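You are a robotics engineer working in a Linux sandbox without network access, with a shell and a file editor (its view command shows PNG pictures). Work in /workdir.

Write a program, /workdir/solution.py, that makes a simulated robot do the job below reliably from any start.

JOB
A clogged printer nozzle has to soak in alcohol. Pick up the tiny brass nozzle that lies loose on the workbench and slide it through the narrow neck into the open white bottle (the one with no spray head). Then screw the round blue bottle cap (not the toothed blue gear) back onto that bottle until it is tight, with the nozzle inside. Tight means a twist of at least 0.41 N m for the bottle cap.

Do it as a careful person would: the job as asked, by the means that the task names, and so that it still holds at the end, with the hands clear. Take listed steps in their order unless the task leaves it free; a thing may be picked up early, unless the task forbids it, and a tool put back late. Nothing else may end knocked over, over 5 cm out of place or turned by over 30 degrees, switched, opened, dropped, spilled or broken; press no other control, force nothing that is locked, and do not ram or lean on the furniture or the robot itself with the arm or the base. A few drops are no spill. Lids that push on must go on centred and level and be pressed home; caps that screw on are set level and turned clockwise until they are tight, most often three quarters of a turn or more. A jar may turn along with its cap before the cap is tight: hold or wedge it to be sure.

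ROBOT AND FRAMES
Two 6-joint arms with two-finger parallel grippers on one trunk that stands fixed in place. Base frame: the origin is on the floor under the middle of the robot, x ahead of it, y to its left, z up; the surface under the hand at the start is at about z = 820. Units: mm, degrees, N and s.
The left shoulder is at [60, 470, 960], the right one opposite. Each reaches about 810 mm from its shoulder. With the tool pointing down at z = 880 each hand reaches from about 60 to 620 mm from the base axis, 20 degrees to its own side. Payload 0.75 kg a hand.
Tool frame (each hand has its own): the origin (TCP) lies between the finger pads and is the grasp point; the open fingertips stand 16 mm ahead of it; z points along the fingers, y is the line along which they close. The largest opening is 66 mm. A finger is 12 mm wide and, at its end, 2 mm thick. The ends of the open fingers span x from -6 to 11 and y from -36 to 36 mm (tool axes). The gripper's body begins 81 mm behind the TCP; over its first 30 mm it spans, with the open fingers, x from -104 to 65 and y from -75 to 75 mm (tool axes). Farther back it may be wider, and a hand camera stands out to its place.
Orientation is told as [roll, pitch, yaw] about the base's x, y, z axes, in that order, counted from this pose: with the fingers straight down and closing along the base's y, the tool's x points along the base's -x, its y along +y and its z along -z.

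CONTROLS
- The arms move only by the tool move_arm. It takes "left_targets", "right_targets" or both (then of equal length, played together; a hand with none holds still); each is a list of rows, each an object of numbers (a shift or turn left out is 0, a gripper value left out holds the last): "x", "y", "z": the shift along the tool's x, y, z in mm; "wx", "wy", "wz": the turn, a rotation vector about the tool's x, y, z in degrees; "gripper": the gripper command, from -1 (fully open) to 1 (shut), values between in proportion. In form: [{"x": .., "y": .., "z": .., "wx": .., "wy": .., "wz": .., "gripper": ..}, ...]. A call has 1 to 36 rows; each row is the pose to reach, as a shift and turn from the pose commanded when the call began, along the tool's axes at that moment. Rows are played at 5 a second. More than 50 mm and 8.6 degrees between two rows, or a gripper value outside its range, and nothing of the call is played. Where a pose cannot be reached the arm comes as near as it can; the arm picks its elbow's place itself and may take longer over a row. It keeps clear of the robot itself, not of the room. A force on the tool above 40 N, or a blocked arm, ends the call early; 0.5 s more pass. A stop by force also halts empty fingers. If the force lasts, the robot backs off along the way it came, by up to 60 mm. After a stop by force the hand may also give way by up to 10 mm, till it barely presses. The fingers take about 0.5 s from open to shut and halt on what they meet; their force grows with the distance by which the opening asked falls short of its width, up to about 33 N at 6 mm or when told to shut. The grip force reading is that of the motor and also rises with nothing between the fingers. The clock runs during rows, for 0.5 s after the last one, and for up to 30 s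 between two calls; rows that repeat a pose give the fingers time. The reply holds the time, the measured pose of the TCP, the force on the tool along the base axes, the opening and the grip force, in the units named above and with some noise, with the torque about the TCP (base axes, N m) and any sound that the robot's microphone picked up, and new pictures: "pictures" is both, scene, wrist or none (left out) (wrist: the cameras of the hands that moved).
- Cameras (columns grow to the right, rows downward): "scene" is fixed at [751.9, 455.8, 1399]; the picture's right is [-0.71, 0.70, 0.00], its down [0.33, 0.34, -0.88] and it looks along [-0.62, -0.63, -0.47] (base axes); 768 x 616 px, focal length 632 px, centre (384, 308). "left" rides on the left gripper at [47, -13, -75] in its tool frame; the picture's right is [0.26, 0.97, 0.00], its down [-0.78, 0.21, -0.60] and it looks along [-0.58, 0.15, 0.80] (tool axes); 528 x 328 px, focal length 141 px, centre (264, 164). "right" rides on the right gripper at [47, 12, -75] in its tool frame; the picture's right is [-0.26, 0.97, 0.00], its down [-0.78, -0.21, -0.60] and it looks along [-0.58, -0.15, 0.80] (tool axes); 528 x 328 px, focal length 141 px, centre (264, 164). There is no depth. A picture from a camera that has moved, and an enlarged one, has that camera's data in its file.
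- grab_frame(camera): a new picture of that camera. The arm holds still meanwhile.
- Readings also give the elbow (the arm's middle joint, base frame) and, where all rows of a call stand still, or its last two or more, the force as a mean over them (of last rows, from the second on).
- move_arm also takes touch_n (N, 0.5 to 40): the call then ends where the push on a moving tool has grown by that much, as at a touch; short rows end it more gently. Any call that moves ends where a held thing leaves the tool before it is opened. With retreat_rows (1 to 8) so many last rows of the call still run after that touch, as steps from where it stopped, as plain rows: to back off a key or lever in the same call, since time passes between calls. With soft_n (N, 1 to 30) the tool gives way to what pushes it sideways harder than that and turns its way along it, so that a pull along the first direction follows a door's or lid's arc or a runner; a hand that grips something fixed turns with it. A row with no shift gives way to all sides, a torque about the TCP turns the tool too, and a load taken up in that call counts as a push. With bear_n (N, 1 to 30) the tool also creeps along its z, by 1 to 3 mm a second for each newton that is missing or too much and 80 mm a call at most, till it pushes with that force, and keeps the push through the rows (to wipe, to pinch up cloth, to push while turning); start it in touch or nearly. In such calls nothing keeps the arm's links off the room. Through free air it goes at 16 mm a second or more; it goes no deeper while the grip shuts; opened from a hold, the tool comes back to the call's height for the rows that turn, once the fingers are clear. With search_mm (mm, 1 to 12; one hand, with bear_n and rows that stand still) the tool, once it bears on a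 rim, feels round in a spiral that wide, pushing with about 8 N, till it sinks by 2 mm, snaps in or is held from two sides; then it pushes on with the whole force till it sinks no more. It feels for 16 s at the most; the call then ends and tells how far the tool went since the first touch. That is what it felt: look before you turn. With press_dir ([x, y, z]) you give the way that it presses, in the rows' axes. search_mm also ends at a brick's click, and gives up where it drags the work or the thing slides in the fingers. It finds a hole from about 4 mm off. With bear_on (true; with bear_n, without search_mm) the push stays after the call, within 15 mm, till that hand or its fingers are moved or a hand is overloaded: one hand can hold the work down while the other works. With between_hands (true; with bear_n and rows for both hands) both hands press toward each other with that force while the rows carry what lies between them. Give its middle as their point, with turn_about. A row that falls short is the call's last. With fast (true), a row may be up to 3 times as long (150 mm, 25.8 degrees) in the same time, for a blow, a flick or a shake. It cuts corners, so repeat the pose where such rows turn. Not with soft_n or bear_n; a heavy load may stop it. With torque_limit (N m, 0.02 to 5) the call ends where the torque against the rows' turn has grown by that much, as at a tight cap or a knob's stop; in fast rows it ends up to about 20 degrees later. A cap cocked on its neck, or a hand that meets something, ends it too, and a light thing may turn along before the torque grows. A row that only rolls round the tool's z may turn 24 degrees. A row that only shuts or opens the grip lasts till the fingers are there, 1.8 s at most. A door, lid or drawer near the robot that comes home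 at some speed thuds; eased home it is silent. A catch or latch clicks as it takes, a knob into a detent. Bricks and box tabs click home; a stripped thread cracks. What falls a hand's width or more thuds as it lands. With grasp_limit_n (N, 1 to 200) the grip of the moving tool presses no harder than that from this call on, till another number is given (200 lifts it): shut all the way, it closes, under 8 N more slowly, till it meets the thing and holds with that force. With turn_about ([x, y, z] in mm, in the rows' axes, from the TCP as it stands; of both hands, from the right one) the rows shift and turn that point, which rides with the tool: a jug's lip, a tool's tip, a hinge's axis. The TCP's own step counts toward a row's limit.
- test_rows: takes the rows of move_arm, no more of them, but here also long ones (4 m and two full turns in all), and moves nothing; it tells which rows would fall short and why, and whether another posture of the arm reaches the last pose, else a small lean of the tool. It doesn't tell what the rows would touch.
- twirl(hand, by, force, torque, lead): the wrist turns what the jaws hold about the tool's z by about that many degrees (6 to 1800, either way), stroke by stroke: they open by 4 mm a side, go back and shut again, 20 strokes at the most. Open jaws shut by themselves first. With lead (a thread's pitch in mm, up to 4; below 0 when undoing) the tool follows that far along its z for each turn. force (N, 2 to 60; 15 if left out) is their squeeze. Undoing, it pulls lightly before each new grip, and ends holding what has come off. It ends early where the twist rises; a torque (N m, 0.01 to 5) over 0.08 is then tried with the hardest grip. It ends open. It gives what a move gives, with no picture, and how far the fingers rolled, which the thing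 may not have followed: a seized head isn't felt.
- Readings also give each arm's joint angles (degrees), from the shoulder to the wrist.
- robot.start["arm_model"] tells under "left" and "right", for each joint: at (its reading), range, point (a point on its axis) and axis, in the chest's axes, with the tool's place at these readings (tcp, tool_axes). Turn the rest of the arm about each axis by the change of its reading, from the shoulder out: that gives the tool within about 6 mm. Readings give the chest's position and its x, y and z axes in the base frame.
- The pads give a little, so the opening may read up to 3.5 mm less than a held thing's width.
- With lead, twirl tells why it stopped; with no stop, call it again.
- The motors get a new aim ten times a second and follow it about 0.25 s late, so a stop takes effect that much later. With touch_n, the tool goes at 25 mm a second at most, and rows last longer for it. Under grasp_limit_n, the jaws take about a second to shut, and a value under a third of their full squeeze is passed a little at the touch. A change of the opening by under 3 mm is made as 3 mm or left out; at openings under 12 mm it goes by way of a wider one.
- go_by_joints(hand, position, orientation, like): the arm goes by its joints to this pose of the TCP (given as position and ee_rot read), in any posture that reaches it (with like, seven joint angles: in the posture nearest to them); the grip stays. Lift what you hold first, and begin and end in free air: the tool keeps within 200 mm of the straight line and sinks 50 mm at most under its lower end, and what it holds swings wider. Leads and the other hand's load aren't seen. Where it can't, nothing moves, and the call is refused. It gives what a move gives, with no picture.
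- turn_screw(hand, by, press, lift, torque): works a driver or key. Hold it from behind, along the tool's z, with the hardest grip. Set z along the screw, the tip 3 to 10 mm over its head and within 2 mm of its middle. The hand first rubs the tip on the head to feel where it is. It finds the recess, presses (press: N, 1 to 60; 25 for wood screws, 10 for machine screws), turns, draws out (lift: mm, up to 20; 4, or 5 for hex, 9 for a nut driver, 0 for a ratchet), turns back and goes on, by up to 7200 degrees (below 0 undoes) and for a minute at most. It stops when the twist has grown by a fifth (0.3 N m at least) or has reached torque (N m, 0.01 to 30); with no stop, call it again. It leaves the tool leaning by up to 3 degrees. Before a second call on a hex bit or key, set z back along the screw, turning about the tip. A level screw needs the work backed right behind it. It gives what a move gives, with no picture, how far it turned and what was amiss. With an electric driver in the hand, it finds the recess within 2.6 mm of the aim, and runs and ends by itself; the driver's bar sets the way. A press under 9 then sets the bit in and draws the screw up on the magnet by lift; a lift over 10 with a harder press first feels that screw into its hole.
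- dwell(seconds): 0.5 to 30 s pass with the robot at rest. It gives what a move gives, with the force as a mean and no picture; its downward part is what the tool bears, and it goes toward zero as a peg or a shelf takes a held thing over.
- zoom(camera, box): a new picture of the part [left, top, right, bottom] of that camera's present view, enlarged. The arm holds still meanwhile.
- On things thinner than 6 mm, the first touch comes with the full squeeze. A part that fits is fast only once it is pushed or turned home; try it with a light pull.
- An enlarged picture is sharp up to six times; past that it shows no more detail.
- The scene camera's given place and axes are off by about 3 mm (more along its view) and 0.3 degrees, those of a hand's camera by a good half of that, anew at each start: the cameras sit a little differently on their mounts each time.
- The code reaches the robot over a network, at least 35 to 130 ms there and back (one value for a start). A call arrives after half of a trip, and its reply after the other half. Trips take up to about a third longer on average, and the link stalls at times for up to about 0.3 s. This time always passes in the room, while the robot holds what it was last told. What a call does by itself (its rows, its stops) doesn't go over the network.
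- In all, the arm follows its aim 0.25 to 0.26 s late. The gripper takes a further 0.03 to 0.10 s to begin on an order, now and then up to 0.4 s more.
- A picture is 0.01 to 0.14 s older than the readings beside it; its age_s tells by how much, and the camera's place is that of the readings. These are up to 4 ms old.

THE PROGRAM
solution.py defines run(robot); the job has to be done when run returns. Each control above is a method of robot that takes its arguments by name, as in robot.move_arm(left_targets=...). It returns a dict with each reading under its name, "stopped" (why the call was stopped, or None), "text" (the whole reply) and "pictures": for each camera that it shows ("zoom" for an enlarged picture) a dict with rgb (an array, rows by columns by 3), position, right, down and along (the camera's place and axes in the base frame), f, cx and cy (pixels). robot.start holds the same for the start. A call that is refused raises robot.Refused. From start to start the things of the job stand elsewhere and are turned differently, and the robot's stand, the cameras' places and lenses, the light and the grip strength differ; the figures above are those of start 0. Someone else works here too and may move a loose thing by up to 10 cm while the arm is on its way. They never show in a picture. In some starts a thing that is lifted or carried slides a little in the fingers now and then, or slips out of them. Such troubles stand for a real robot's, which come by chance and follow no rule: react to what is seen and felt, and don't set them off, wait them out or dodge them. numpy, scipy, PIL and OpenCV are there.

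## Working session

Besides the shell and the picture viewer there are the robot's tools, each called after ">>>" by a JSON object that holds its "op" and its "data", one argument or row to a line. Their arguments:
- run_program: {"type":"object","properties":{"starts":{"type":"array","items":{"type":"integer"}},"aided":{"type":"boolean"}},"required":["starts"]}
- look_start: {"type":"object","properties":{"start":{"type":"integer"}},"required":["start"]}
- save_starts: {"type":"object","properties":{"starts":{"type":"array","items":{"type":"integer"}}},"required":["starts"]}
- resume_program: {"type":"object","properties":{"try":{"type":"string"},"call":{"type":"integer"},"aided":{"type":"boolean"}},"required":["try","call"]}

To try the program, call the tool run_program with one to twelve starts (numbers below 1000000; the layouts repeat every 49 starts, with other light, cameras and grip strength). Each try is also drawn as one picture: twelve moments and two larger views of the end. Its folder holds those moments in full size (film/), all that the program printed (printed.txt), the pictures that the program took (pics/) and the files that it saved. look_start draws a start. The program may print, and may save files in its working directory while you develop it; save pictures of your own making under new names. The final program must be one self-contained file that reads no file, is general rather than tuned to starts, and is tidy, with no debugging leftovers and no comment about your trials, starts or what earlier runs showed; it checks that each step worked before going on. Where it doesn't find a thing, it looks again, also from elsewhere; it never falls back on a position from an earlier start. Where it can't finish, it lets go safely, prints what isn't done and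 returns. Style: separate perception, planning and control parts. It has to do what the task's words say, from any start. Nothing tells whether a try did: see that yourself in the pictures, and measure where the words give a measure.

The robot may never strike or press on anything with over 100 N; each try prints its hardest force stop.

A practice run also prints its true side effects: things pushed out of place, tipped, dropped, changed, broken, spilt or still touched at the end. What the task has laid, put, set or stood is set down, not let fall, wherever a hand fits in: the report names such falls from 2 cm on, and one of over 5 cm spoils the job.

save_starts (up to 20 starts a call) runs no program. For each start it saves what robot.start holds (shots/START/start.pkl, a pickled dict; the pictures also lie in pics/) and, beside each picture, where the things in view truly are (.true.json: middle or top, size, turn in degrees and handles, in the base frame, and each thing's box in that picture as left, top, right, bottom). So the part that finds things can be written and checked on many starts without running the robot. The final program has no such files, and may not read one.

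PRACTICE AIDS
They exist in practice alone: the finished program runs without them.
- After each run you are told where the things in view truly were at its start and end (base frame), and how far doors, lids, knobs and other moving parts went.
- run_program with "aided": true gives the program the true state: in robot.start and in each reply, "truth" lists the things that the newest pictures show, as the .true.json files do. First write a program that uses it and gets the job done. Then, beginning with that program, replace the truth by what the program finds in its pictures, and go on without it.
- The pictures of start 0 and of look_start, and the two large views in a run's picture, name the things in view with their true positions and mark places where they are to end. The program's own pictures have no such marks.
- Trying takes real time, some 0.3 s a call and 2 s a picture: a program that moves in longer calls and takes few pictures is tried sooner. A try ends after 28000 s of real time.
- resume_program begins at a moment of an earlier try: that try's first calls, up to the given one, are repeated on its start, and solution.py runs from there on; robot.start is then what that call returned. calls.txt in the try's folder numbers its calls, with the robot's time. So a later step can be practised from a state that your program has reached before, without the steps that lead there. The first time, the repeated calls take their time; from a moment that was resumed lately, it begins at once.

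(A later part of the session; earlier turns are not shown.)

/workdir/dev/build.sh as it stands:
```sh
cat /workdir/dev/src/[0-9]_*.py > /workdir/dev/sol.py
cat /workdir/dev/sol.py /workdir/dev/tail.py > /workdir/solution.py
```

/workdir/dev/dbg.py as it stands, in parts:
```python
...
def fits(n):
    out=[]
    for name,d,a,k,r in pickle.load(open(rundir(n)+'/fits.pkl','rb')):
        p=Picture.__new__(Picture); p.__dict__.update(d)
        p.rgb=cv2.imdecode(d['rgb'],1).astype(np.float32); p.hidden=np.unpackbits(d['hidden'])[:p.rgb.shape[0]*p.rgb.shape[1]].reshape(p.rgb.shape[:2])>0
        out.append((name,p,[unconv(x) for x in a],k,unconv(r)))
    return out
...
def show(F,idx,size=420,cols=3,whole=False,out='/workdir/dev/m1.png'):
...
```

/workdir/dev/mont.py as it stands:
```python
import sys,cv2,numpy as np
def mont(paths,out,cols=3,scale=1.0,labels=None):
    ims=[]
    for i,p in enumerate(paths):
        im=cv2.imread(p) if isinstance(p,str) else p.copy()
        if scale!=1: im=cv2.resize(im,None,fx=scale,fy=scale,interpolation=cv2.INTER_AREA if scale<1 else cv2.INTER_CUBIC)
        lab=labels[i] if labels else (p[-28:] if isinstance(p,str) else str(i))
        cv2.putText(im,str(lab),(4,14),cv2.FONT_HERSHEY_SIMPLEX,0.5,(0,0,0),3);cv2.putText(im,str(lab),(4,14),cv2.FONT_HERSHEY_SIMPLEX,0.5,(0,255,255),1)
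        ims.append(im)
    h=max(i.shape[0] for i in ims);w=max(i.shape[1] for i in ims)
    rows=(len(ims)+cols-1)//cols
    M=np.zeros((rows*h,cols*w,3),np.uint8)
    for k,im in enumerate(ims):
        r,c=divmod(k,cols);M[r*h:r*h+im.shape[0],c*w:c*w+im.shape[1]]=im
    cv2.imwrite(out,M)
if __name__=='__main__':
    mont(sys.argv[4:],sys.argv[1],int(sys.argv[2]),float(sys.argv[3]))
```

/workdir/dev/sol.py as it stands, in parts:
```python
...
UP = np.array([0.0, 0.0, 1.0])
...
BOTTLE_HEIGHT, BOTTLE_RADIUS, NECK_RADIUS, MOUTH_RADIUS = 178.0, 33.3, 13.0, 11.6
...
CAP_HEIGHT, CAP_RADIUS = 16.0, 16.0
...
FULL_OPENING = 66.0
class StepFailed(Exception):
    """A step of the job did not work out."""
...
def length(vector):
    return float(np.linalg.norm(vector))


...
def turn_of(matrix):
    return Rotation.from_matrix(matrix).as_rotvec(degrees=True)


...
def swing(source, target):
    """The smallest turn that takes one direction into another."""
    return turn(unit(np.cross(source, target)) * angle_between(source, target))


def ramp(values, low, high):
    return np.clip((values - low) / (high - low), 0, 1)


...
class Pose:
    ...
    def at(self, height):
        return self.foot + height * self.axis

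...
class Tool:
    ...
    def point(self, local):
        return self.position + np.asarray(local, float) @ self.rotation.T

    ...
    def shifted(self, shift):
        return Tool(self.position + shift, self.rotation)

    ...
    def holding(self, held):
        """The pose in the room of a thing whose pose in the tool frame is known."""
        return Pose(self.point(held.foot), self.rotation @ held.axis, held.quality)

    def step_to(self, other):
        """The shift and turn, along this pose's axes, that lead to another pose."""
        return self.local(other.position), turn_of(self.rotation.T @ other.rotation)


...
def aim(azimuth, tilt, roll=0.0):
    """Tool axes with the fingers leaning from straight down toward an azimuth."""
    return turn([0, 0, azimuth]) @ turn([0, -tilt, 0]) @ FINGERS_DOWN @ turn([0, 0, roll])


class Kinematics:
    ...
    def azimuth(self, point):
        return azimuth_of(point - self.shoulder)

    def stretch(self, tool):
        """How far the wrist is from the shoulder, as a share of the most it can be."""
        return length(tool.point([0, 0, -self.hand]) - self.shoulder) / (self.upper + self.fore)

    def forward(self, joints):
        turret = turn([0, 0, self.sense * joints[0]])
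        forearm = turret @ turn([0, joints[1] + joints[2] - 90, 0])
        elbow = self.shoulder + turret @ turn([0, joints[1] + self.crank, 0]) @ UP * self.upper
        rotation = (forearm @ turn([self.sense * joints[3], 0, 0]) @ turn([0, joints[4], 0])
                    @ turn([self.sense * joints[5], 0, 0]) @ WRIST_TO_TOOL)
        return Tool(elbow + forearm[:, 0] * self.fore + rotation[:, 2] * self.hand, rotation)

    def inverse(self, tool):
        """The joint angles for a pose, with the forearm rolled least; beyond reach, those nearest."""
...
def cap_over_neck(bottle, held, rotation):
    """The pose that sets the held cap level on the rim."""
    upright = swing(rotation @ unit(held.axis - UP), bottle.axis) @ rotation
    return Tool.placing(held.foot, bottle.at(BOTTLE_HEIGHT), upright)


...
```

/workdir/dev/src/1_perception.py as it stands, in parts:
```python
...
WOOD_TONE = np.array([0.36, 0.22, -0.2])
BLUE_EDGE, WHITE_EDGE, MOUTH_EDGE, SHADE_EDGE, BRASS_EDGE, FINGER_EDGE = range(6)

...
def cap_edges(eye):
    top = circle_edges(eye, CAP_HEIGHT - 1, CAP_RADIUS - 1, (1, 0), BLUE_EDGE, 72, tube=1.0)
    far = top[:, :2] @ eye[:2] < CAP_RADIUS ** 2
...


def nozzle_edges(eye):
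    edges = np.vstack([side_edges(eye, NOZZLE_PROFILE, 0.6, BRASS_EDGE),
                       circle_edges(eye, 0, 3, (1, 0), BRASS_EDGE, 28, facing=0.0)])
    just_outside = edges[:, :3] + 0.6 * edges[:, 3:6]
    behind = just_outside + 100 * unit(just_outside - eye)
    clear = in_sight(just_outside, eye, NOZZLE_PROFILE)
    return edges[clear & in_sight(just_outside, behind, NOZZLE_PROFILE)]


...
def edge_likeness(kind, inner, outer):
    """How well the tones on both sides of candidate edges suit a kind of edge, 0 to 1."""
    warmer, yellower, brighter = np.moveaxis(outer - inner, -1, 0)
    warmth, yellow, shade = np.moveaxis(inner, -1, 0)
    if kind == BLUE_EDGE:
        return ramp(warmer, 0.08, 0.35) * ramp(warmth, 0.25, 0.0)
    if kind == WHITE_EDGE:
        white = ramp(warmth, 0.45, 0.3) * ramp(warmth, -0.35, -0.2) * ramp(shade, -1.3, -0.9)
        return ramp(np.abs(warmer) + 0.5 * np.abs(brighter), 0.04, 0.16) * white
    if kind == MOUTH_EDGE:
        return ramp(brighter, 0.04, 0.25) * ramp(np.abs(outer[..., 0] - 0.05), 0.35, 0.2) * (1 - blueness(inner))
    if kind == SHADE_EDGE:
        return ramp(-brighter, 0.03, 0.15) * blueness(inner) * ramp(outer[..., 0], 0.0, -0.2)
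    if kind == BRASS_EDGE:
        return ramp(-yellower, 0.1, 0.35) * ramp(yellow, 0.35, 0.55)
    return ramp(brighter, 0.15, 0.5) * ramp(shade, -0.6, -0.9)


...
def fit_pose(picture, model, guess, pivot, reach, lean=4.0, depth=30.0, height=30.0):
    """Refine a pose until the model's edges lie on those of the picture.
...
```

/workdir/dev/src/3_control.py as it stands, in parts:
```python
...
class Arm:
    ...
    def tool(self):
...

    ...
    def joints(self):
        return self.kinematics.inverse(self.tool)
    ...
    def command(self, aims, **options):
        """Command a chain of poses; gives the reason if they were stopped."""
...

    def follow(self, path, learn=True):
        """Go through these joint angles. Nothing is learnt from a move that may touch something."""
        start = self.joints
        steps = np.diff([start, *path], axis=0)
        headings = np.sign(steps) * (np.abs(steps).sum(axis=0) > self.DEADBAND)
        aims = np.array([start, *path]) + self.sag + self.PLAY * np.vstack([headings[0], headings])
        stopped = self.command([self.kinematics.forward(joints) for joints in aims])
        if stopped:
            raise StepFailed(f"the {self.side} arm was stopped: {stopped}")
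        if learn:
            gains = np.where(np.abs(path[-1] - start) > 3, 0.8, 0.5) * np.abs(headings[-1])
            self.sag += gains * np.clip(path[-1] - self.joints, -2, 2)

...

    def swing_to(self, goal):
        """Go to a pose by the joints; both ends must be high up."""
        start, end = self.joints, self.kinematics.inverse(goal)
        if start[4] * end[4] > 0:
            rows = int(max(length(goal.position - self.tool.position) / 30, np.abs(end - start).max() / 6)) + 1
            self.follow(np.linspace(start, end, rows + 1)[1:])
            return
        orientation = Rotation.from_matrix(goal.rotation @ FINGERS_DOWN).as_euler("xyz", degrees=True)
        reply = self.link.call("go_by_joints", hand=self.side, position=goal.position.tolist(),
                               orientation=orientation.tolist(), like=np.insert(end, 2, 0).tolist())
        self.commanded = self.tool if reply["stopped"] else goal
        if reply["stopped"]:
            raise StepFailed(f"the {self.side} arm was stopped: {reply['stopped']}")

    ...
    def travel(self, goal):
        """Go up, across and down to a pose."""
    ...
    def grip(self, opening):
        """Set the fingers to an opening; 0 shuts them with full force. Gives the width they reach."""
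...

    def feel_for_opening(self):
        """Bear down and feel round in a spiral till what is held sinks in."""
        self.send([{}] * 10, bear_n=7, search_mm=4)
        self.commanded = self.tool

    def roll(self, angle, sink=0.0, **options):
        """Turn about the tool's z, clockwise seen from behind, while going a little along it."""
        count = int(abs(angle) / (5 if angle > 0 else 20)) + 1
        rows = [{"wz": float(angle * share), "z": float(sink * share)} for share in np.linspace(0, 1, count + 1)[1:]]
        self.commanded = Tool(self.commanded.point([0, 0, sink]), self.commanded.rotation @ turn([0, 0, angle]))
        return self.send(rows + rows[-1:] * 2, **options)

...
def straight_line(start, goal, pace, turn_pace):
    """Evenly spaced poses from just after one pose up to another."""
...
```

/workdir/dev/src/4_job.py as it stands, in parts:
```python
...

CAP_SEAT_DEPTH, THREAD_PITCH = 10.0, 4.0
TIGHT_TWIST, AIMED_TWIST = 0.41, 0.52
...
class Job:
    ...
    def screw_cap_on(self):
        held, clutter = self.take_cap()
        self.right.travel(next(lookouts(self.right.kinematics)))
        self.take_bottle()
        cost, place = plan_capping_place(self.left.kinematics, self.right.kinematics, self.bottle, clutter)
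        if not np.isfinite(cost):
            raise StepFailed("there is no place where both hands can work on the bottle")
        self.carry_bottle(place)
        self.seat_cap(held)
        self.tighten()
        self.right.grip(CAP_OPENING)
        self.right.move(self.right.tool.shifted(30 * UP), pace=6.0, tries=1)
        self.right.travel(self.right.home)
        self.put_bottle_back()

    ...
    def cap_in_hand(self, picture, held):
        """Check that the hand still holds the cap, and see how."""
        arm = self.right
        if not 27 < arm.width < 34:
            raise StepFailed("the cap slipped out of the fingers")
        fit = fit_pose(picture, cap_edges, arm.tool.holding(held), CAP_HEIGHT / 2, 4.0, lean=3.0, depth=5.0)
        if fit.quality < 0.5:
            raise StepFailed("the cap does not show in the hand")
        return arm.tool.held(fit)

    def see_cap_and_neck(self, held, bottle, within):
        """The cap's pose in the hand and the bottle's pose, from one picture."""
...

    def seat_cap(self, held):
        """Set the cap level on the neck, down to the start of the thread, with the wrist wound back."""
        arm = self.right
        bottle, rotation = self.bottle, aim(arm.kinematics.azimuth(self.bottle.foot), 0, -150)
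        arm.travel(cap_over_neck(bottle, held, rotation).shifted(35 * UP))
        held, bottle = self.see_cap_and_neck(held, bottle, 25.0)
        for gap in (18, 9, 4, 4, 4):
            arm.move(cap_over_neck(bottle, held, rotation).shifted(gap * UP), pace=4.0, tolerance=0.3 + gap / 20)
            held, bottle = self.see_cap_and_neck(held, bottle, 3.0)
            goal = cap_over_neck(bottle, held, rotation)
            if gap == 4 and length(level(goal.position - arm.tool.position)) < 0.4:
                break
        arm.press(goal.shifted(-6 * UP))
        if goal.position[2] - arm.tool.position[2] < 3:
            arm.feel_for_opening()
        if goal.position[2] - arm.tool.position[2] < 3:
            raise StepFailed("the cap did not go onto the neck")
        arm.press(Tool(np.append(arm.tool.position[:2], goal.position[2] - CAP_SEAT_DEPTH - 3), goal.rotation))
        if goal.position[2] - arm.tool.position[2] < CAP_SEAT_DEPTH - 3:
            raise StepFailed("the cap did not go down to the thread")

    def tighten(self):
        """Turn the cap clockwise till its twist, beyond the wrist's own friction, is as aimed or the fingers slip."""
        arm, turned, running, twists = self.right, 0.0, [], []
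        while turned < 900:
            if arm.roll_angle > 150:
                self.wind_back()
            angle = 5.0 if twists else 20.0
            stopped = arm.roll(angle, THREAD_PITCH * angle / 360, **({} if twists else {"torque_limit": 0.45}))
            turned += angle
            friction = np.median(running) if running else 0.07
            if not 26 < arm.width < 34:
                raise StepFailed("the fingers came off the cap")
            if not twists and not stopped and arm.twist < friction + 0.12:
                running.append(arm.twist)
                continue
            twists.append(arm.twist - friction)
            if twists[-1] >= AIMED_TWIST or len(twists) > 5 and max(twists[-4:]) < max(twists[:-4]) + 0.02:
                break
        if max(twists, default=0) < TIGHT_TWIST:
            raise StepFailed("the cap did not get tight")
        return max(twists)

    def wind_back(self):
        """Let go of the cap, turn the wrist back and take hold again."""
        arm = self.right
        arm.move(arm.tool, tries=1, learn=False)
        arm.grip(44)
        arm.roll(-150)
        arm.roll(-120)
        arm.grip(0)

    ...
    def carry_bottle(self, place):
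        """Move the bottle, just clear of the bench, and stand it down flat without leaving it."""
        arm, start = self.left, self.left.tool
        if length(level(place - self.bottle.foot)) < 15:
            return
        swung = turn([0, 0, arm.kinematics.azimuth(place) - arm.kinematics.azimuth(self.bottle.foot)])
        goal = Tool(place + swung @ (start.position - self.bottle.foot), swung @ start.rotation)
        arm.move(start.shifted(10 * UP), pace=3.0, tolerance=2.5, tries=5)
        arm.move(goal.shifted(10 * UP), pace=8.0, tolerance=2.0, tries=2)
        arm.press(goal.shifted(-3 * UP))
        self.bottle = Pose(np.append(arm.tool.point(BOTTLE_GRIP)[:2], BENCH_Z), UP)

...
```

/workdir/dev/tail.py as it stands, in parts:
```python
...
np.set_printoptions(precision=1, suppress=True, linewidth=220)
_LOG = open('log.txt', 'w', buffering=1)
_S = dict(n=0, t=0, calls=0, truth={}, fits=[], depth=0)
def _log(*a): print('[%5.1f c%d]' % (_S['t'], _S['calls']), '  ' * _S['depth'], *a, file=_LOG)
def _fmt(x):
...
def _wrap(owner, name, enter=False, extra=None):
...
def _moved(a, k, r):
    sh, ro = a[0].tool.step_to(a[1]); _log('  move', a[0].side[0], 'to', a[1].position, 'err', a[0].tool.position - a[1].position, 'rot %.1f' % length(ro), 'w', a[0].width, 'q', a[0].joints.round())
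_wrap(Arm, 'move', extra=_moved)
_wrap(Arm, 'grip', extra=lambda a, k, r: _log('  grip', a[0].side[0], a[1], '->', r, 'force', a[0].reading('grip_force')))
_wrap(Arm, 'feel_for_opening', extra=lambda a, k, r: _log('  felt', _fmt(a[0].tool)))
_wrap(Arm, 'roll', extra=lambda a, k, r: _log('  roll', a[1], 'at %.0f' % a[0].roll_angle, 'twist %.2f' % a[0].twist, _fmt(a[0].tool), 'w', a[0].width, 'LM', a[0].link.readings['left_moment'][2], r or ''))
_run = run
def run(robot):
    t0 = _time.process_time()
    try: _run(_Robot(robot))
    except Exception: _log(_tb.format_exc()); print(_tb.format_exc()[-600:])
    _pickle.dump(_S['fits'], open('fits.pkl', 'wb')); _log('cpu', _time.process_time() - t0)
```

>>> {"op": "run_program", "data": {
  "starts": [6,15],
  "aided": true
}}

```text
start 6: the program ran to its end; ended at 184 s after 176 calls; force stops 0; side effects: ipa is still touched; ipa/cap is still touched; picture: runs/018_start6/film.png
truly, at the start (base frame, mm): brass nozzle middle [384.0, 169.0, 830.0], turned 12.0 degrees; alcohol bottle middle [444.0, -29.0, 909.0], turned -34.0 degrees; lamp head middle [544.0, -660.0, 977.0], turned to -0.0 degrees (shut 0.0, open 60.0); test cube middle [380.0, 241.0, 830.0], turned -90.0 degrees; spray bottle trigger middle [593.0, 0.0, 1000.0], turned to -0.0 degrees (shut 0.0, open 20.0); bottle cap middle [360.0, -170.0, 828.0], turned -90.0 degrees
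truly, at the end (base frame, mm): brass nozzle middle [384.0, 169.0, 830.0], turned 12.0 degrees; alcohol bottle middle [372.0, -104.0, 909.0], turned -42.0 degrees; bottle cap middle [371.0, -105.0, 1013.0], turned 47.0 degrees; alcohol spray bottle middle [600.0, -30.0, 932.0], turned -76.0 degrees; spray bottle trigger middle [593.0, 0.0, 1000.0], turned to -0.0 degrees (shut 0.0, open 20.0); dryer plug middle [658.0, -195.0, 867.0], turned -90.0 degrees; sponge middle [585.0, 85.0, 836.0]; printer plug middle [658.0, -310.0, 867.0], turned -90.0 degrees; test cube middle [380.0, 241.0, 830.0], turned -90.0 degrees; sanding block middle [560.0, 195.0, 835.0], turned 22.0 degrees; failed print middle [800.0, -80.0, 1110.0], turned 66.0 degrees; failed print middle [760.0, 85.0, 830.0], turned -75.0 degrees
truly, parts that move: lamp head turns from 0 (shut) to 60 (open) degrees: -0 at the start, -0 to -0 on the way, -0 at the end; spray bottle trigger turns from 0 (shut) to 20 (open) degrees: -0 at the start, -0 to -0 on the way, -0 at the end
Not done: experiment over.

start 15: the program ran to its end; ended at 71 s after 60 calls; force stops 0; side effects: ipa was pushed out of place; ipa is still touched; ipa/cap is still touched; picture: runs/018_start15/film.png
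truly, at the start (base frame, mm): brass nozzle middle [284.0, 257.0, 830.0], turned -141.0 degrees; alcohol bottle middle [412.0, 21.0, 909.0], turned -178.0 degrees; lamp head middle [544.0, -660.0, 977.0], turned to -0.0 degrees (shut 0.0, open 60.0); spray bottle trigger middle [593.0, 0.0, 1000.0], turned to -0.0 degrees (shut 0.0, open 20.0); test cube middle [380.0, 325.0, 830.0], turned -90.0 degrees; lamp neck middle [549.0, -780.0, 986.0], turned to -0.1 degrees (shut 0.0, open 50.0); bottle cap middle [360.0, -170.0, 828.0], turned -90.0 degrees
truly, at the end (base frame, mm): brass nozzle middle [284.0, 257.0, 830.0], turned -141.0 degrees; alcohol bottle middle [351.0, -83.0, 910.0], turned 173.0 degrees; bottle cap middle [348.0, -89.0, 1026.0], turned 82.0 degrees; alcohol spray bottle middle [600.0, -30.0, 932.0], turned -76.0 degrees; spray bottle trigger middle [593.0, 0.0, 1000.0], turned to -0.0 degrees (shut 0.0, open 20.0); sponge middle [585.0, 85.0, 836.0]; filament curl middle [675.0, 25.0, 827.0], turned -10.0 degrees; sanding block middle [560.0, 195.0, 835.0], turned 22.0 degrees; test cube middle [380.0, 325.0, 830.0], turned -90.0 degrees
truly, parts that move: lamp head turns from 0 (shut) to 60 (open) degrees: -0 at the start, -0 to -0 on the way, -0 at the end; spray bottle trigger turns from 0 (shut) to 20 (open) degrees: -0 at the start, -0 to -0 on the way, -0 at the end; lamp neck turns from 0 (shut) to 50 (open) degrees: -0.1 at the start, -0.1 to -0.1 on the way, -0.1 at the end; caliper slider slides from 0 (shut) to 130 (open) mm: -0 at the start, -0 to -0 on the way, -0 at the end
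Not done: the cap does not show in the hand.
```

```bash
cd /workdir && grep PECK runs/018_start6/log.txt | cut -c1-200; grep -v "TRUE brass" runs/018_start15/log.txt | cut -c1-180 | tail -42; cd dev; python dbg.py 18 0 >/dev/null; cat > t.py <<'EOF'
from dbg import *
import dbg
dbg.rundir=lambda n:'/workdir/runs/018_start15'
F=fits(0); n=len(F); show(F,list(range(n-6,n)))
EOF
python t.py
```

```text
[ 82.8 c71]    PECK 0 before [0.57 0.32 2.11] [-0.67 -0.67] after [ 0.17  0.59 -5.09] [-0.22 -0.36] tool moved [-0.1  0.3 -7.1]
[ 89.6 c78]    PECK 1 before [-1.34  0.41  2.35] [-0.41 -0.28] after [-0.96  0.36 -4.96] [-0.56 -0.4 ] tool moved [ 0.5 -0.1 -7.7]
[ 95.4 c84]    PECK 2 before [-0.27  0.55  2.57] [-0.25 -0.19] after [-0.19  0.71 -4.5 ] [ 0.37 -0.36] tool moved [ 0.2 -0.1 -7.1]
[102.6 c91]    PECK 3 before [0.63 0.95 3.14] [-0.09 -0.69] after [-0.82  0.35 -2.25] [ 0.15 -0.72] tool moved [-1.6 -0.8 -5.4]
[109.3 c98]    PECK 4 before [-0.16 -1.61  1.61] [-0.56 -0.46] after [-0.33 -1.7  -0.56] [ 0.14 -0.96] tool moved [-0.2 -0.3 -3.1]
[115.8 c105]    PECK 5 before [0.42 0.01 5.12] [-0.11 -0.51] after [-0.37 -0.52 -6.36] [ 0.07 -0.11] tool moved [ -0.3  -0.4 -11.1]
[123.0 c112]    PECK 6 before [-0.54  2.36  1.39] [ 0.01 -0.5 ] after [-0.88  1.94 -0.22] [ 0.59 -1.34] tool moved [-0.7 -0.6 -2.2]
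[129.4 c119]    PECK 7 before [-0.32  0.04  2.27] [-0.53 -0.34] after [-0.71 -0.37 -5.91] [-0.26 -0.55] tool moved [-0.6 -0.7 -8.2]
[136.1 c126]    PECK 8 before [-0.36 -0.67  1.84] [ 0.02 -0.98] after [ -1.43  -0.16 -11.58] [ 0.41 -1.45] tool moved [ -0.2  -0.4 -12.3]
[143.1 c133]    PECK 9 before [-1.03 -0.84  4.15] [ 0.57 -1.8 ] after [-0.67 -0.67 -4.98] [ 0.79 -2.04] tool moved [ 0.6  0.2 -9. ]
[148.8 c139]    PECK 10 before [ 0.8  -0.04  3.21] [ 0.75 -2.05] after [ 1.1   0.42 -0.99] [ 1.32 -2.46] tool moved [ 0.3  0.3 -4.2]
[155.4 c146]    PECK 11 before [-1.24 -0.39  1.53] [ 0.   -1.35] after [-0.33  0.39 -5.39] [-0.42 -1.28] tool moved [ 0.6  0.4 -7.3]
[162.2 c153]    PECK 12 before [2.22 0.39 1.24] [-0.02 -1.46] after [ 1.96  0.57 -1.2 ] [ 1.5  -1.84] tool moved [ 0.   0.  -2.1]
[168.5 c160]    PECK 13 before [-0.55 -1.46  1.86] [ 0.15 -1.42] after [-0.35 -1.03 -0.67] [ 0.95 -2.2 ] tool moved [-0.2  0.2 -2.7]
[175.1 c167]    PECK 14 before [-1.68  0.93  4.55] [ 0.46 -1.55] after [-1.61  1.29 -0.31] [ 1.11 -2.24] tool moved [ 0.4  0.4 -4.9]
[182.1 c174]    PECK 15 before [-0.5  -0.81  2.27] [-0.05 -1.66] after [-0.27 -0.62 -6.75] [ 0.44 -2.01] tool moved [ 0.5  0.2 -8.7]
[ 22.7 c25]        = fit_pose #7 hand Pose([ 360.7 -167.4  841.5] [ 2.   1.6 57.2] q1.00)
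[ 22.7 c25]        = cap_in_hand Pose([ 1.4 -0.3 18.3] [ -0.4   0.4 -57.3] q1.00)
[ 22.7 c25]      = pick_cap Pose([ 1.4 -0.3 18.3] [ -0.4   0.4 -57.3] q1.00)
[ 22.7 c25]    = take_cap (Pose([ 1.4 -0.3 18.3] [ -0.4   0.4 -57.3] q1.00), arr)
[ 25.6 c26]      move r to [ 362.1 -165.9 1051.5] err [-0.4  0.7 -3.8] rot 0.4 w 30.4 q [45. 16. 72.  1. 95.  1.]
[ 29.1 c29]      move r to [ 371.6 -252.  1075. ] err [-0.4 -1.3  0.2] rot 0.3 w 30.0 q [35. -3. 91. -0. 82. -0.]
[ 29.1 c29]    > take_bottle
[ 29.1 c30]         TRUE bottle cap [370.0, -255.0, 1066.0] 12 -86.0
[ 29.1 c30]      = fit_bottle #8 scene Pose([413.   14.9 818.7] [ 0.   0.4 57.3] q0.92) moved [ 0.   0.6 -1.3]
[ 30.9 c31]        grip l 66.0 -> 66.0 force 0.0
[ 37.0 c34]        move l to [ 374.    66.  1009.5] err [0.3 1.1 0.5] rot 0.1 w 66.0 q [ 52.   9. 128.  -0. -42.   0.]
[ 37.0 c35]         TRUE bottle cap [370.0, -256.0, 1068.0] 12 -86.0
[ 37.0 c35]      = fit_bottle #9 hand Pose([410.6  17.2 813.4] [-2.4 -1.3 57.2] q1.00) moved [-9.6 -2.4 -6.8]
[ 38.6 c36]        move l to [ 409.7   10.  1002.8] err [-1.5 -0.5 -3.6] rot 0.7 w 66.0 q [ 54.  20. 113.   3. -38.  -5.]
[ 38.6 c37]         TRUE bottle cap [370.0, -256.0, 1069.0] 12 -86.0
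[ 38.6 c37]      = fit_bottle #10 hand Pose([413.4  19.  815.2] [-3.  -1.8 57.2] q0.63) moved [0.9 0.5 1.7]
[ 40.0 c38]        move l to [411.3  10.9 974.5] err [-0.3 -0.   1. ] rot 0.5 w 66.0 q [ 53.  24. 114.   2. -43.  -4.]
[ 40.0 c39]         TRUE bottle cap [370.0, -257.0, 1069.0] 12 -86.0
[ 40.0 c39]      = fit_bottle #11 hand Pose([409.2  19.5 815.9] [-1.2 -2.8 57.2] q0.80) moved [ 1.3 -2.7  0.8]
[ 41.6 c40]        move l to [410.6   9.4 955. ] err [ 1.1  0.4 -1.9] rot 0.4 w 66.0 q [ 53.  26. 113.   2. -43.  -4.]
[ 41.6 c41]      = fit_bottle #12 hand Pose([408.   18.7 815.5] [-1.1 -2.9 57.2] q0.75) moved [-0.8 -1.  -0.4]
[ 44.1 c43]        move l to [409.7   8.5 954.6] err [-0.2 -0.4  0.1] rot 0.2 w 66.0 q [ 53.  26. 113.   2. -43.  -4.]
[ 44.1 c44]         TRUE bottle cap [370.0, -257.0, 1070.0] 12 -86.0
[ 44.1 c44]      = fit_bottle #13 hand Pose([408.1  18.7 815.4] [-1.1 -2.9 57.2] q0.76) moved [ 0.   0.1 -0.1]
[ 47.0 c45]        move l to [409.8   8.5 924.6] err [ 0.1 -1.3  3.1] rot 0.3 w 66.0 q [ 53.  30. 113.   2. -47.  -4.]
[ 48.3 c46]        grip l 0 -> 60.8 force 33.0
[ 48.3 c46]    = plan_capping_place (2.05, [340. -90. 820.])
[ 48.3 c46]    > carry_bottle [340. -90. 820.]
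[ 52.5 c49]        move l to [410.4   7.1 937.9] err [-0.1  0.2 -2. ] rot 0.4 w 60.8 q [ 53.  29. 113.   2. -45.  -3.]
[ 57.4 c51]        move l to [342.7 -95.3 937.9] err [ 0.5 -0.2  5.6] rot 0.9 w 61.6 q [ 64.  35. 100.   2. -39.  -4.]
[ 59.5 c52]        move l to [342.7 -95.3 924.9] err [ 1.3 -2.1 18.6] rot 2.4 w 61.2 q [ 64.  36.  99.   2. -41.  -4.]
[ 67.8 c56]      move r to [ 340.1  -92.8 1051.3] err [ 0.4 -0.5 -1.1] rot 0.2 w 30.0 q [  53.   23.   59.   -0.   98. -150.]
[ 67.8 c57]       TRUE alcohol bottle [351.0, -83.0, 910.0] 4 173.0
[ 67.8 c57]       TRUE bottle cap [343.0, -94.0, 1041.0] 4 82.0
[ 67.8 c57]    = fit_pose #14 hand Pose([ 341.3  -92.6 1031.8] [-0.  -0.1 57.3] q0.61)
[ 67.8 c57]    = cap_in_hand Pose([ 1.1 -0.4 18.4] [ -0.4   0.4 -57.3] q0.61)
[ 67.8 c57]    = fit_bottle #15 hand Pose([356.1 -75.9 821.3] [-3.1 -3.6 57.1] q0.88) moved [5.5 5.5 0.7]
[ 71.0 c59]      move r to [ 344.5  -89.  1034.9] err [ 0.5 -0.1 -0.6] rot 0.3 w 30.0 q [  53.   20.   67.   -0.   88. -150.]
[ 71.0 c60]       TRUE bottle cap [348.0, -89.0, 1026.0] 2 82.0
[ 71.0 c60]    = fit_pose #16 hand Pose([ 347.1  -87.  1016.5] [-3.4 -4.1 57.1] q0.49)
[ 71.0 c60]    !! screw_cap_on the cap does not show in the hand
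[ 71.0 c60]  cpu 7.7074567190000005
```

View /workdir/dev/m1.png

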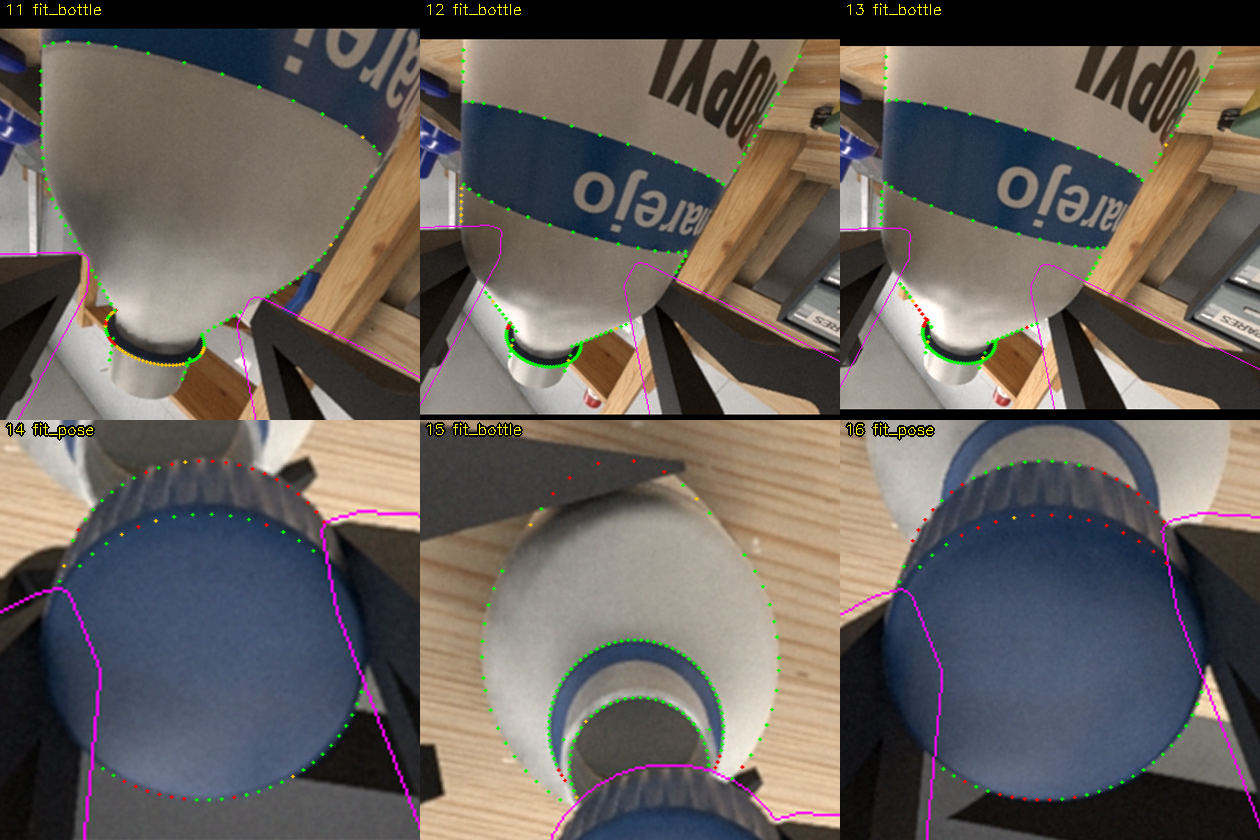

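```bash
cd /workdir/dev && python - <<'EOF'
p='src/1_perception.py'; s=open(p).read()
s=s.replace("BLUE_EDGE, WHITE_EDGE, MOUTH_EDGE, SHADE_EDGE, BRASS_EDGE, FINGER_EDGE = range(6)","BLUE_EDGE, CAP_EDGE, WHITE_EDGE, MOUTH_EDGE, SHADE_EDGE, BRASS_EDGE, FINGER_EDGE = range(7)")
s=s.replace('''def nozzle_edges(eye):''','''def held_cap_edges(eye):
    """The cap's glossy side mirrors its surroundings, so away from the bench any edge may be its own."""
    edges = cap_edges(eye)
    edges[edges[:, 6] == BLUE_EDGE, 6] = CAP_EDGE
    return edges


def nozzle_edges(eye):''')
s=s.replace('''    if kind == WHITE_EDGE:
        white''','''    if kind == CAP_EDGE:
        return np.maximum(edge_likeness(BLUE_EDGE, inner, outer), 0.5 * ramp(np.abs(warmer) + np.abs(brighter), 0.05, 0.2))
    if kind == WHITE_EDGE:
        white''')
open(p,'w').write(s)

p='src/3_control.py'; s=open(p).read()
a=s.index('    def follow('); b=s.index('    def swing_to(')
s=s[:a]+'''    def follow(self, path, learn=True, last_sag=None):
        """Go through these joint angles. Nothing is learnt from a move that may touch something."""
        start, last_sag = self.joints, self.sag if last_sag is None else last_sag
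        steps = np.diff([start, *path], axis=0)
        headings = np.sign(steps) * (np.abs(steps).sum(axis=0) > self.DEADBAND)
        sags, self.sag = np.linspace(self.sag, last_sag, len(path) + 1), last_sag
        aims = np.array([start, *path]) + sags + self.PLAY * np.vstack([headings[0], headings])
        stopped = self.command([self.kinematics.forward(joints) for joints in (*aims, aims[-1])])
        if stopped:
            raise StepFailed(f"the {self.side} arm was stopped: {stopped}")
        if learn:
            gains = np.where(np.abs(path[-1] - start) > 3, 0.8, 0.5) * np.abs(headings[-1])
            self.sag = self.sag + gains * np.clip(path[-1] - self.joints, -2, 2)

    def path_to(self, goal, pace):
        if self.kinematics.stretch(goal) > 0.995:
            raise StepFailed(f"the {self.side} arm cannot reach that far")
        return [self.kinematics.inverse(tool) for tool in straight_line(self.tool, goal, pace, 6.0)]

    def move(self, goal, pace=20.0, tolerance=0.8, tries=4):
        """Go straight to a pose at so many mm a row, and correct what is left."""
        for _ in range(tries):
            self.follow(self.path_to(goal, pace))
            shift, rotation = self.tool.step_to(goal)
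            if length(shift) < tolerance and length(rotation) < max(0.7, tolerance / 2):
                break

    def press(self, goal, pace=3.0, last_sag=None):
        """Aim once for a pose that may lie beyond a contact; with last_sag, a load is handed over on the way."""
        self.follow(self.path_to(goal, pace), False, last_sag)

    def relax(self):
        """Stop pushing: aim every joint at where it stands."""
        self.follow([self.joints], False)

'''+s[b:]
a=s.index('    def feel_for_opening('); b=s.index('    def roll(')
s=s[:a]+s[b:]
open(p,'w').write(s)

p='src/4_job.py'; s=open(p).read()
s=s.replace("fit = fit_pose(picture, cap_edges, arm.tool.holding(held), CAP_HEIGHT / 2, 4.0, lean=3.0, depth=5.0)","fit = fit_pose(picture, held_cap_edges, arm.tool.holding(held), CAP_HEIGHT / 2, 3.0, lean=3.0, depth=5.0)")
a=s.index('    def seat_cap('); b=s.index('    def tighten(')
s=s[:a]+'''    def seat_cap(self, held):
        """Set the cap level on the neck, down to the start of the thread, with the wrist wound back."""
        arm, bottle = self.right, self.bottle
        rotation = aim(arm.kinematics.azimuth(bottle.foot), 0, -150)

        def goal(gap):
            return cap_over_neck(bottle, held, rotation).shifted(gap * bottle.axis)

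        def offset():
            return (arm.tool.point(held.foot) - bottle.at(BOTTLE_HEIGHT)) @ bottle.frame

        arm.travel(goal(35))
        held, bottle = self.see_cap_and_neck(held, bottle, 25.0)
        for gap in (18, 8):
            arm.move(goal(gap), pace=4.0, tolerance=1.5, tries=2)
            held, bottle = self.see_cap_and_neck(held, bottle, 3.0)
        for _ in range(12):
            for _ in range(6):
                arm.move(goal(3), pace=3.0, tries=1)
                held, bottle = self.see_cap_and_neck(held, bottle, 3.0)
                if length(offset()[:2]) < 0.6:
                    break
            arm.press(arm.tool.shifted(-(offset()[2] + 7) * bottle.axis), pace=1.5)
            held, bottle = self.see_cap_and_neck(held, bottle, 4.0)
            if offset()[2] < -2.5:
                arm.press(goal(-CAP_SEAT_DEPTH - 5), pace=2.0)
                held, bottle = self.see_cap_and_neck(held, bottle, 4.0)
                if offset()[2] < 2 - CAP_SEAT_DEPTH:
                    return held, bottle
            arm.press(arm.tool.shifted((6 - offset()[2]) * bottle.axis))
            held, bottle = self.see_cap_and_neck(held, bottle, 4.0)
        raise StepFailed("the cap did not go onto the neck")

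'''+s[b:]
s=s.replace("arm.move(arm.tool, tries=1, learn=False)","arm.relax()")
s=s.replace('''        arm.move(start.shifted(10 * UP), pace=3.0, tolerance=2.5, tries=5)
        arm.move(goal.shifted(10 * UP), pace=8.0, tolerance=2.0, tries=2)
        arm.press(goal.shifted(-3 * UP))
''','''        unloaded = arm.sag
        arm.move(start.shifted(CARRY_LIFT * UP), pace=4.0, tolerance=2.5, tries=5)
        arm.move(goal.shifted(CARRY_LIFT * UP), pace=8.0, tolerance=2.5, tries=2)
        arm.press(goal, pace=2.0, last_sag=unloaded)
        arm.relax()
        arm.grip(FULL_OPENING)
''')
s=s.replace('''        self.carry_bottle(place)
        self.seat_cap(held)''','''        self.carry_bottle(place)
        self.left.grip(0)
        self.seat_cap(held)''')
s=s.replace("CAP_SEAT_DEPTH, THREAD_PITCH = 10.0, 4.0","CAP_SEAT_DEPTH, THREAD_PITCH = 9.5, 4.0\nCARRY_LIFT = 22.0")
open(p,'w').write(s)

p='tail.py'; s=open(p).read()
s=s.replace("_wrap(Arm, 'feel_for_opening', extra=lambda a, k, r: _log('  felt', _fmt(a[0].tool)))\n","""_wrap(Arm, 'press', extra=_moved)
_see = Job.see_cap_and_neck
def _see2(self, *a):
    h, b = _see(self, *a); c = self.right.tool.holding(h)
    _log('  CAP-NECK', (c.foot - b.at(178)) @ b.frame, 'tilt', turn_of(swing(b.axis, c.axis))[:2]); return h, b
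Job.see_cap_and_neck = _see2
def _spying(name):
    f = getattr(Job, name)
    def g(self, *a):
        _S['spy'] = _S.get('aided')
        try: return f(self, *a)
        finally: _S['spy'] = False
    setattr(Job, name, g)
for _n in SPY: _spying(_n)
""")
s=s.replace("'q', a[0].joints.round())\n","'q', a[0].joints.round())\n    if _S.get('spy'): a[0].link.robot.grab_frame(camera='scene')\n")
s=s.replace("_LOG = open(","SPY = ('carry_bottle', 'put_bottle_back')\n_LOG = open(")
s=s.replace("    t0 = _time.process_time()\n","    t0 = _time.process_time(); _S['aided'] = 'truth' in robot.start\n")
open(p,'w').write(s)
EOF
sh build.sh
```

```text
(no output)
```

>>> {"op": "run_program", "data": {
  "starts": [6,15,9],
  "aided": true
}}

```text
start 6: the program ran to its end; ended at 216 s after 163 calls; force stops 0; side effects: none; picture: runs/019_start6/film.png
truly, at the start (base frame, mm): brass nozzle middle [384.0, 169.0, 830.0], turned 12.0 degrees; alcohol bottle middle [444.0, -29.0, 909.0], turned -34.0 degrees; lamp head middle [544.0, -660.0, 977.0], turned to -0.0 degrees (shut 0.0, open 60.0); test cube middle [380.0, 241.0, 830.0], turned -90.0 degrees; spray bottle trigger middle [593.0, 0.0, 1000.0], turned to -0.0 degrees (shut 0.0, open 20.0); bottle cap middle [360.0, -170.0, 828.0], turned -90.0 degrees
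truly, at the end (base frame, mm): alcohol bottle middle [442.0, -31.0, 909.0], turned -34.0 degrees; bottle cap middle [442.0, -31.0, 994.0], turned 160.0 degrees; lamp head middle [544.0, -660.0, 977.0], turned to -0.0 degrees (shut 0.0, open 60.0); test cube middle [380.0, 241.0, 830.0], turned -90.0 degrees; spray bottle trigger middle [593.0, 0.0, 1000.0], turned to -0.0 degrees (shut 0.0, open 20.0); lamp neck middle [549.0, -780.0, 986.0], turned to -0.1 degrees (shut 0.0, open 50.0)
truly, parts that move: lamp head turns from 0 (shut) to 60 (open) degrees: -0 at the start, -0 to -0 on the way, -0 at the end; spray bottle trigger turns from 0 (shut) to 20 (open) degrees: -0 at the start, -0 to -0 on the way, -0 at the end; caliper slider slides from 0 (shut) to 130 (open) mm: -0 at the start, -0 to -0 on the way, -0 at the end; lamp neck turns from 0 (shut) to 50 (open) degrees: -0.1 at the start, -0.1 to -0.1 on the way, -0.1 at the end

start 15: the program ran to its end; ended at 226 s after 173 calls; force stops 0; side effects: none; picture: runs/019_start15/film.png
truly, at the start (base frame, mm): brass nozzle middle [284.0, 257.0, 830.0], turned -141.0 degrees; alcohol bottle middle [412.0, 21.0, 909.0], turned -178.0 degrees; lamp head middle [544.0, -660.0, 977.0], turned to -0.0 degrees (shut 0.0, open 60.0); spray bottle trigger middle [593.0, 0.0, 1000.0], turned to -0.0 degrees (shut 0.0, open 20.0); test cube middle [380.0, 325.0, 830.0], turned -90.0 degrees; lamp neck middle [549.0, -780.0, 986.0], turned to -0.1 degrees (shut 0.0, open 50.0); bottle cap middle [360.0, -170.0, 828.0], turned -90.0 degrees
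truly, at the end (base frame, mm): alcohol bottle middle [411.0, 21.0, 909.0], turned -179.0 degrees; bottle cap middle [411.0, 21.0, 994.0], turned -165.0 degrees; lamp head middle [544.0, -660.0, 977.0], turned to -0.0 degrees (shut 0.0, open 60.0); spray bottle trigger middle [593.0, 0.0, 1000.0], turned to -0.0 degrees (shut 0.0, open 20.0); test cube middle [380.0, 325.0, 830.0], turned -90.0 degrees; lamp neck middle [549.0, -780.0, 986.0], turned to -0.1 degrees (shut 0.0, open 50.0)
truly, parts that move: lamp head turns from 0 (shut) to 60 (open) degrees: -0 at the start, -0 to -0 on the way, -0 at the end; spray bottle trigger turns from 0 (shut) to 20 (open) degrees: -0 at the start, -0 to -0 on the way, -0 at the end; lamp neck turns from 0 (shut) to 50 (open) degrees: -0.1 at the start, -0.1 to -0.1 on the way, -0.1 at the end; caliper slider slides from 0 (shut) to 130 (open) mm: -0 at the start, -0 to -0 on the way, -0 at the end

start 9: the program ran to its end; ended at 219 s after 160 calls; force stops 0; side effects: none; picture: runs/019_start9/film.png
truly, at the start (base frame, mm): brass nozzle middle [371.0, 217.0, 830.0], turned -161.0 degrees; alcohol bottle middle [304.0, -16.0, 909.0], turned -143.0 degrees; bottle cap middle [360.0, -220.0, 828.0], turned -90.0 degrees; spray bottle trigger middle [593.0, -50.0, 1000.0], turned to -0.0 degrees (shut 0.0, open 20.0); test cube middle [380.0, 262.0, 830.0], turned -90.0 degrees; filament curl middle [530.0, 460.0, 827.0], turned 150.0 degrees; caliper slider middle [539.0, 381.0, 830.0], slid to -0.0 (shut 0.0, open 130.0); alcohol spray bottle middle [600.0, -80.0, 932.0], turned -76.0 degrees
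truly, at the end (base frame, mm): alcohol bottle middle [303.0, -15.0, 909.0], turned -144.0 degrees; bottle cap middle [303.0, -15.0, 994.0], turned -171.0 degrees; spray bottle trigger middle [593.0, -50.0, 1000.0], turned to -0.0 degrees (shut 0.0, open 20.0); test cube middle [380.0, 262.0, 830.0], turned -90.0 degrees; caliper slider middle [539.0, 381.0, 830.0], slid to -0.0 (shut 0.0, open 130.0); alcohol spray bottle middle [600.0, -80.0, 932.0], turned -76.0 degrees
truly, parts that move: spray bottle trigger turns from 0 (shut) to 20 (open) degrees: -0 at the start, -0 to -0 on the way, -0 at the end; caliper slider slides from 0 (shut) to 130 (open) mm: -0 at the start, -0 to -0 on the way, -0 at the end
```

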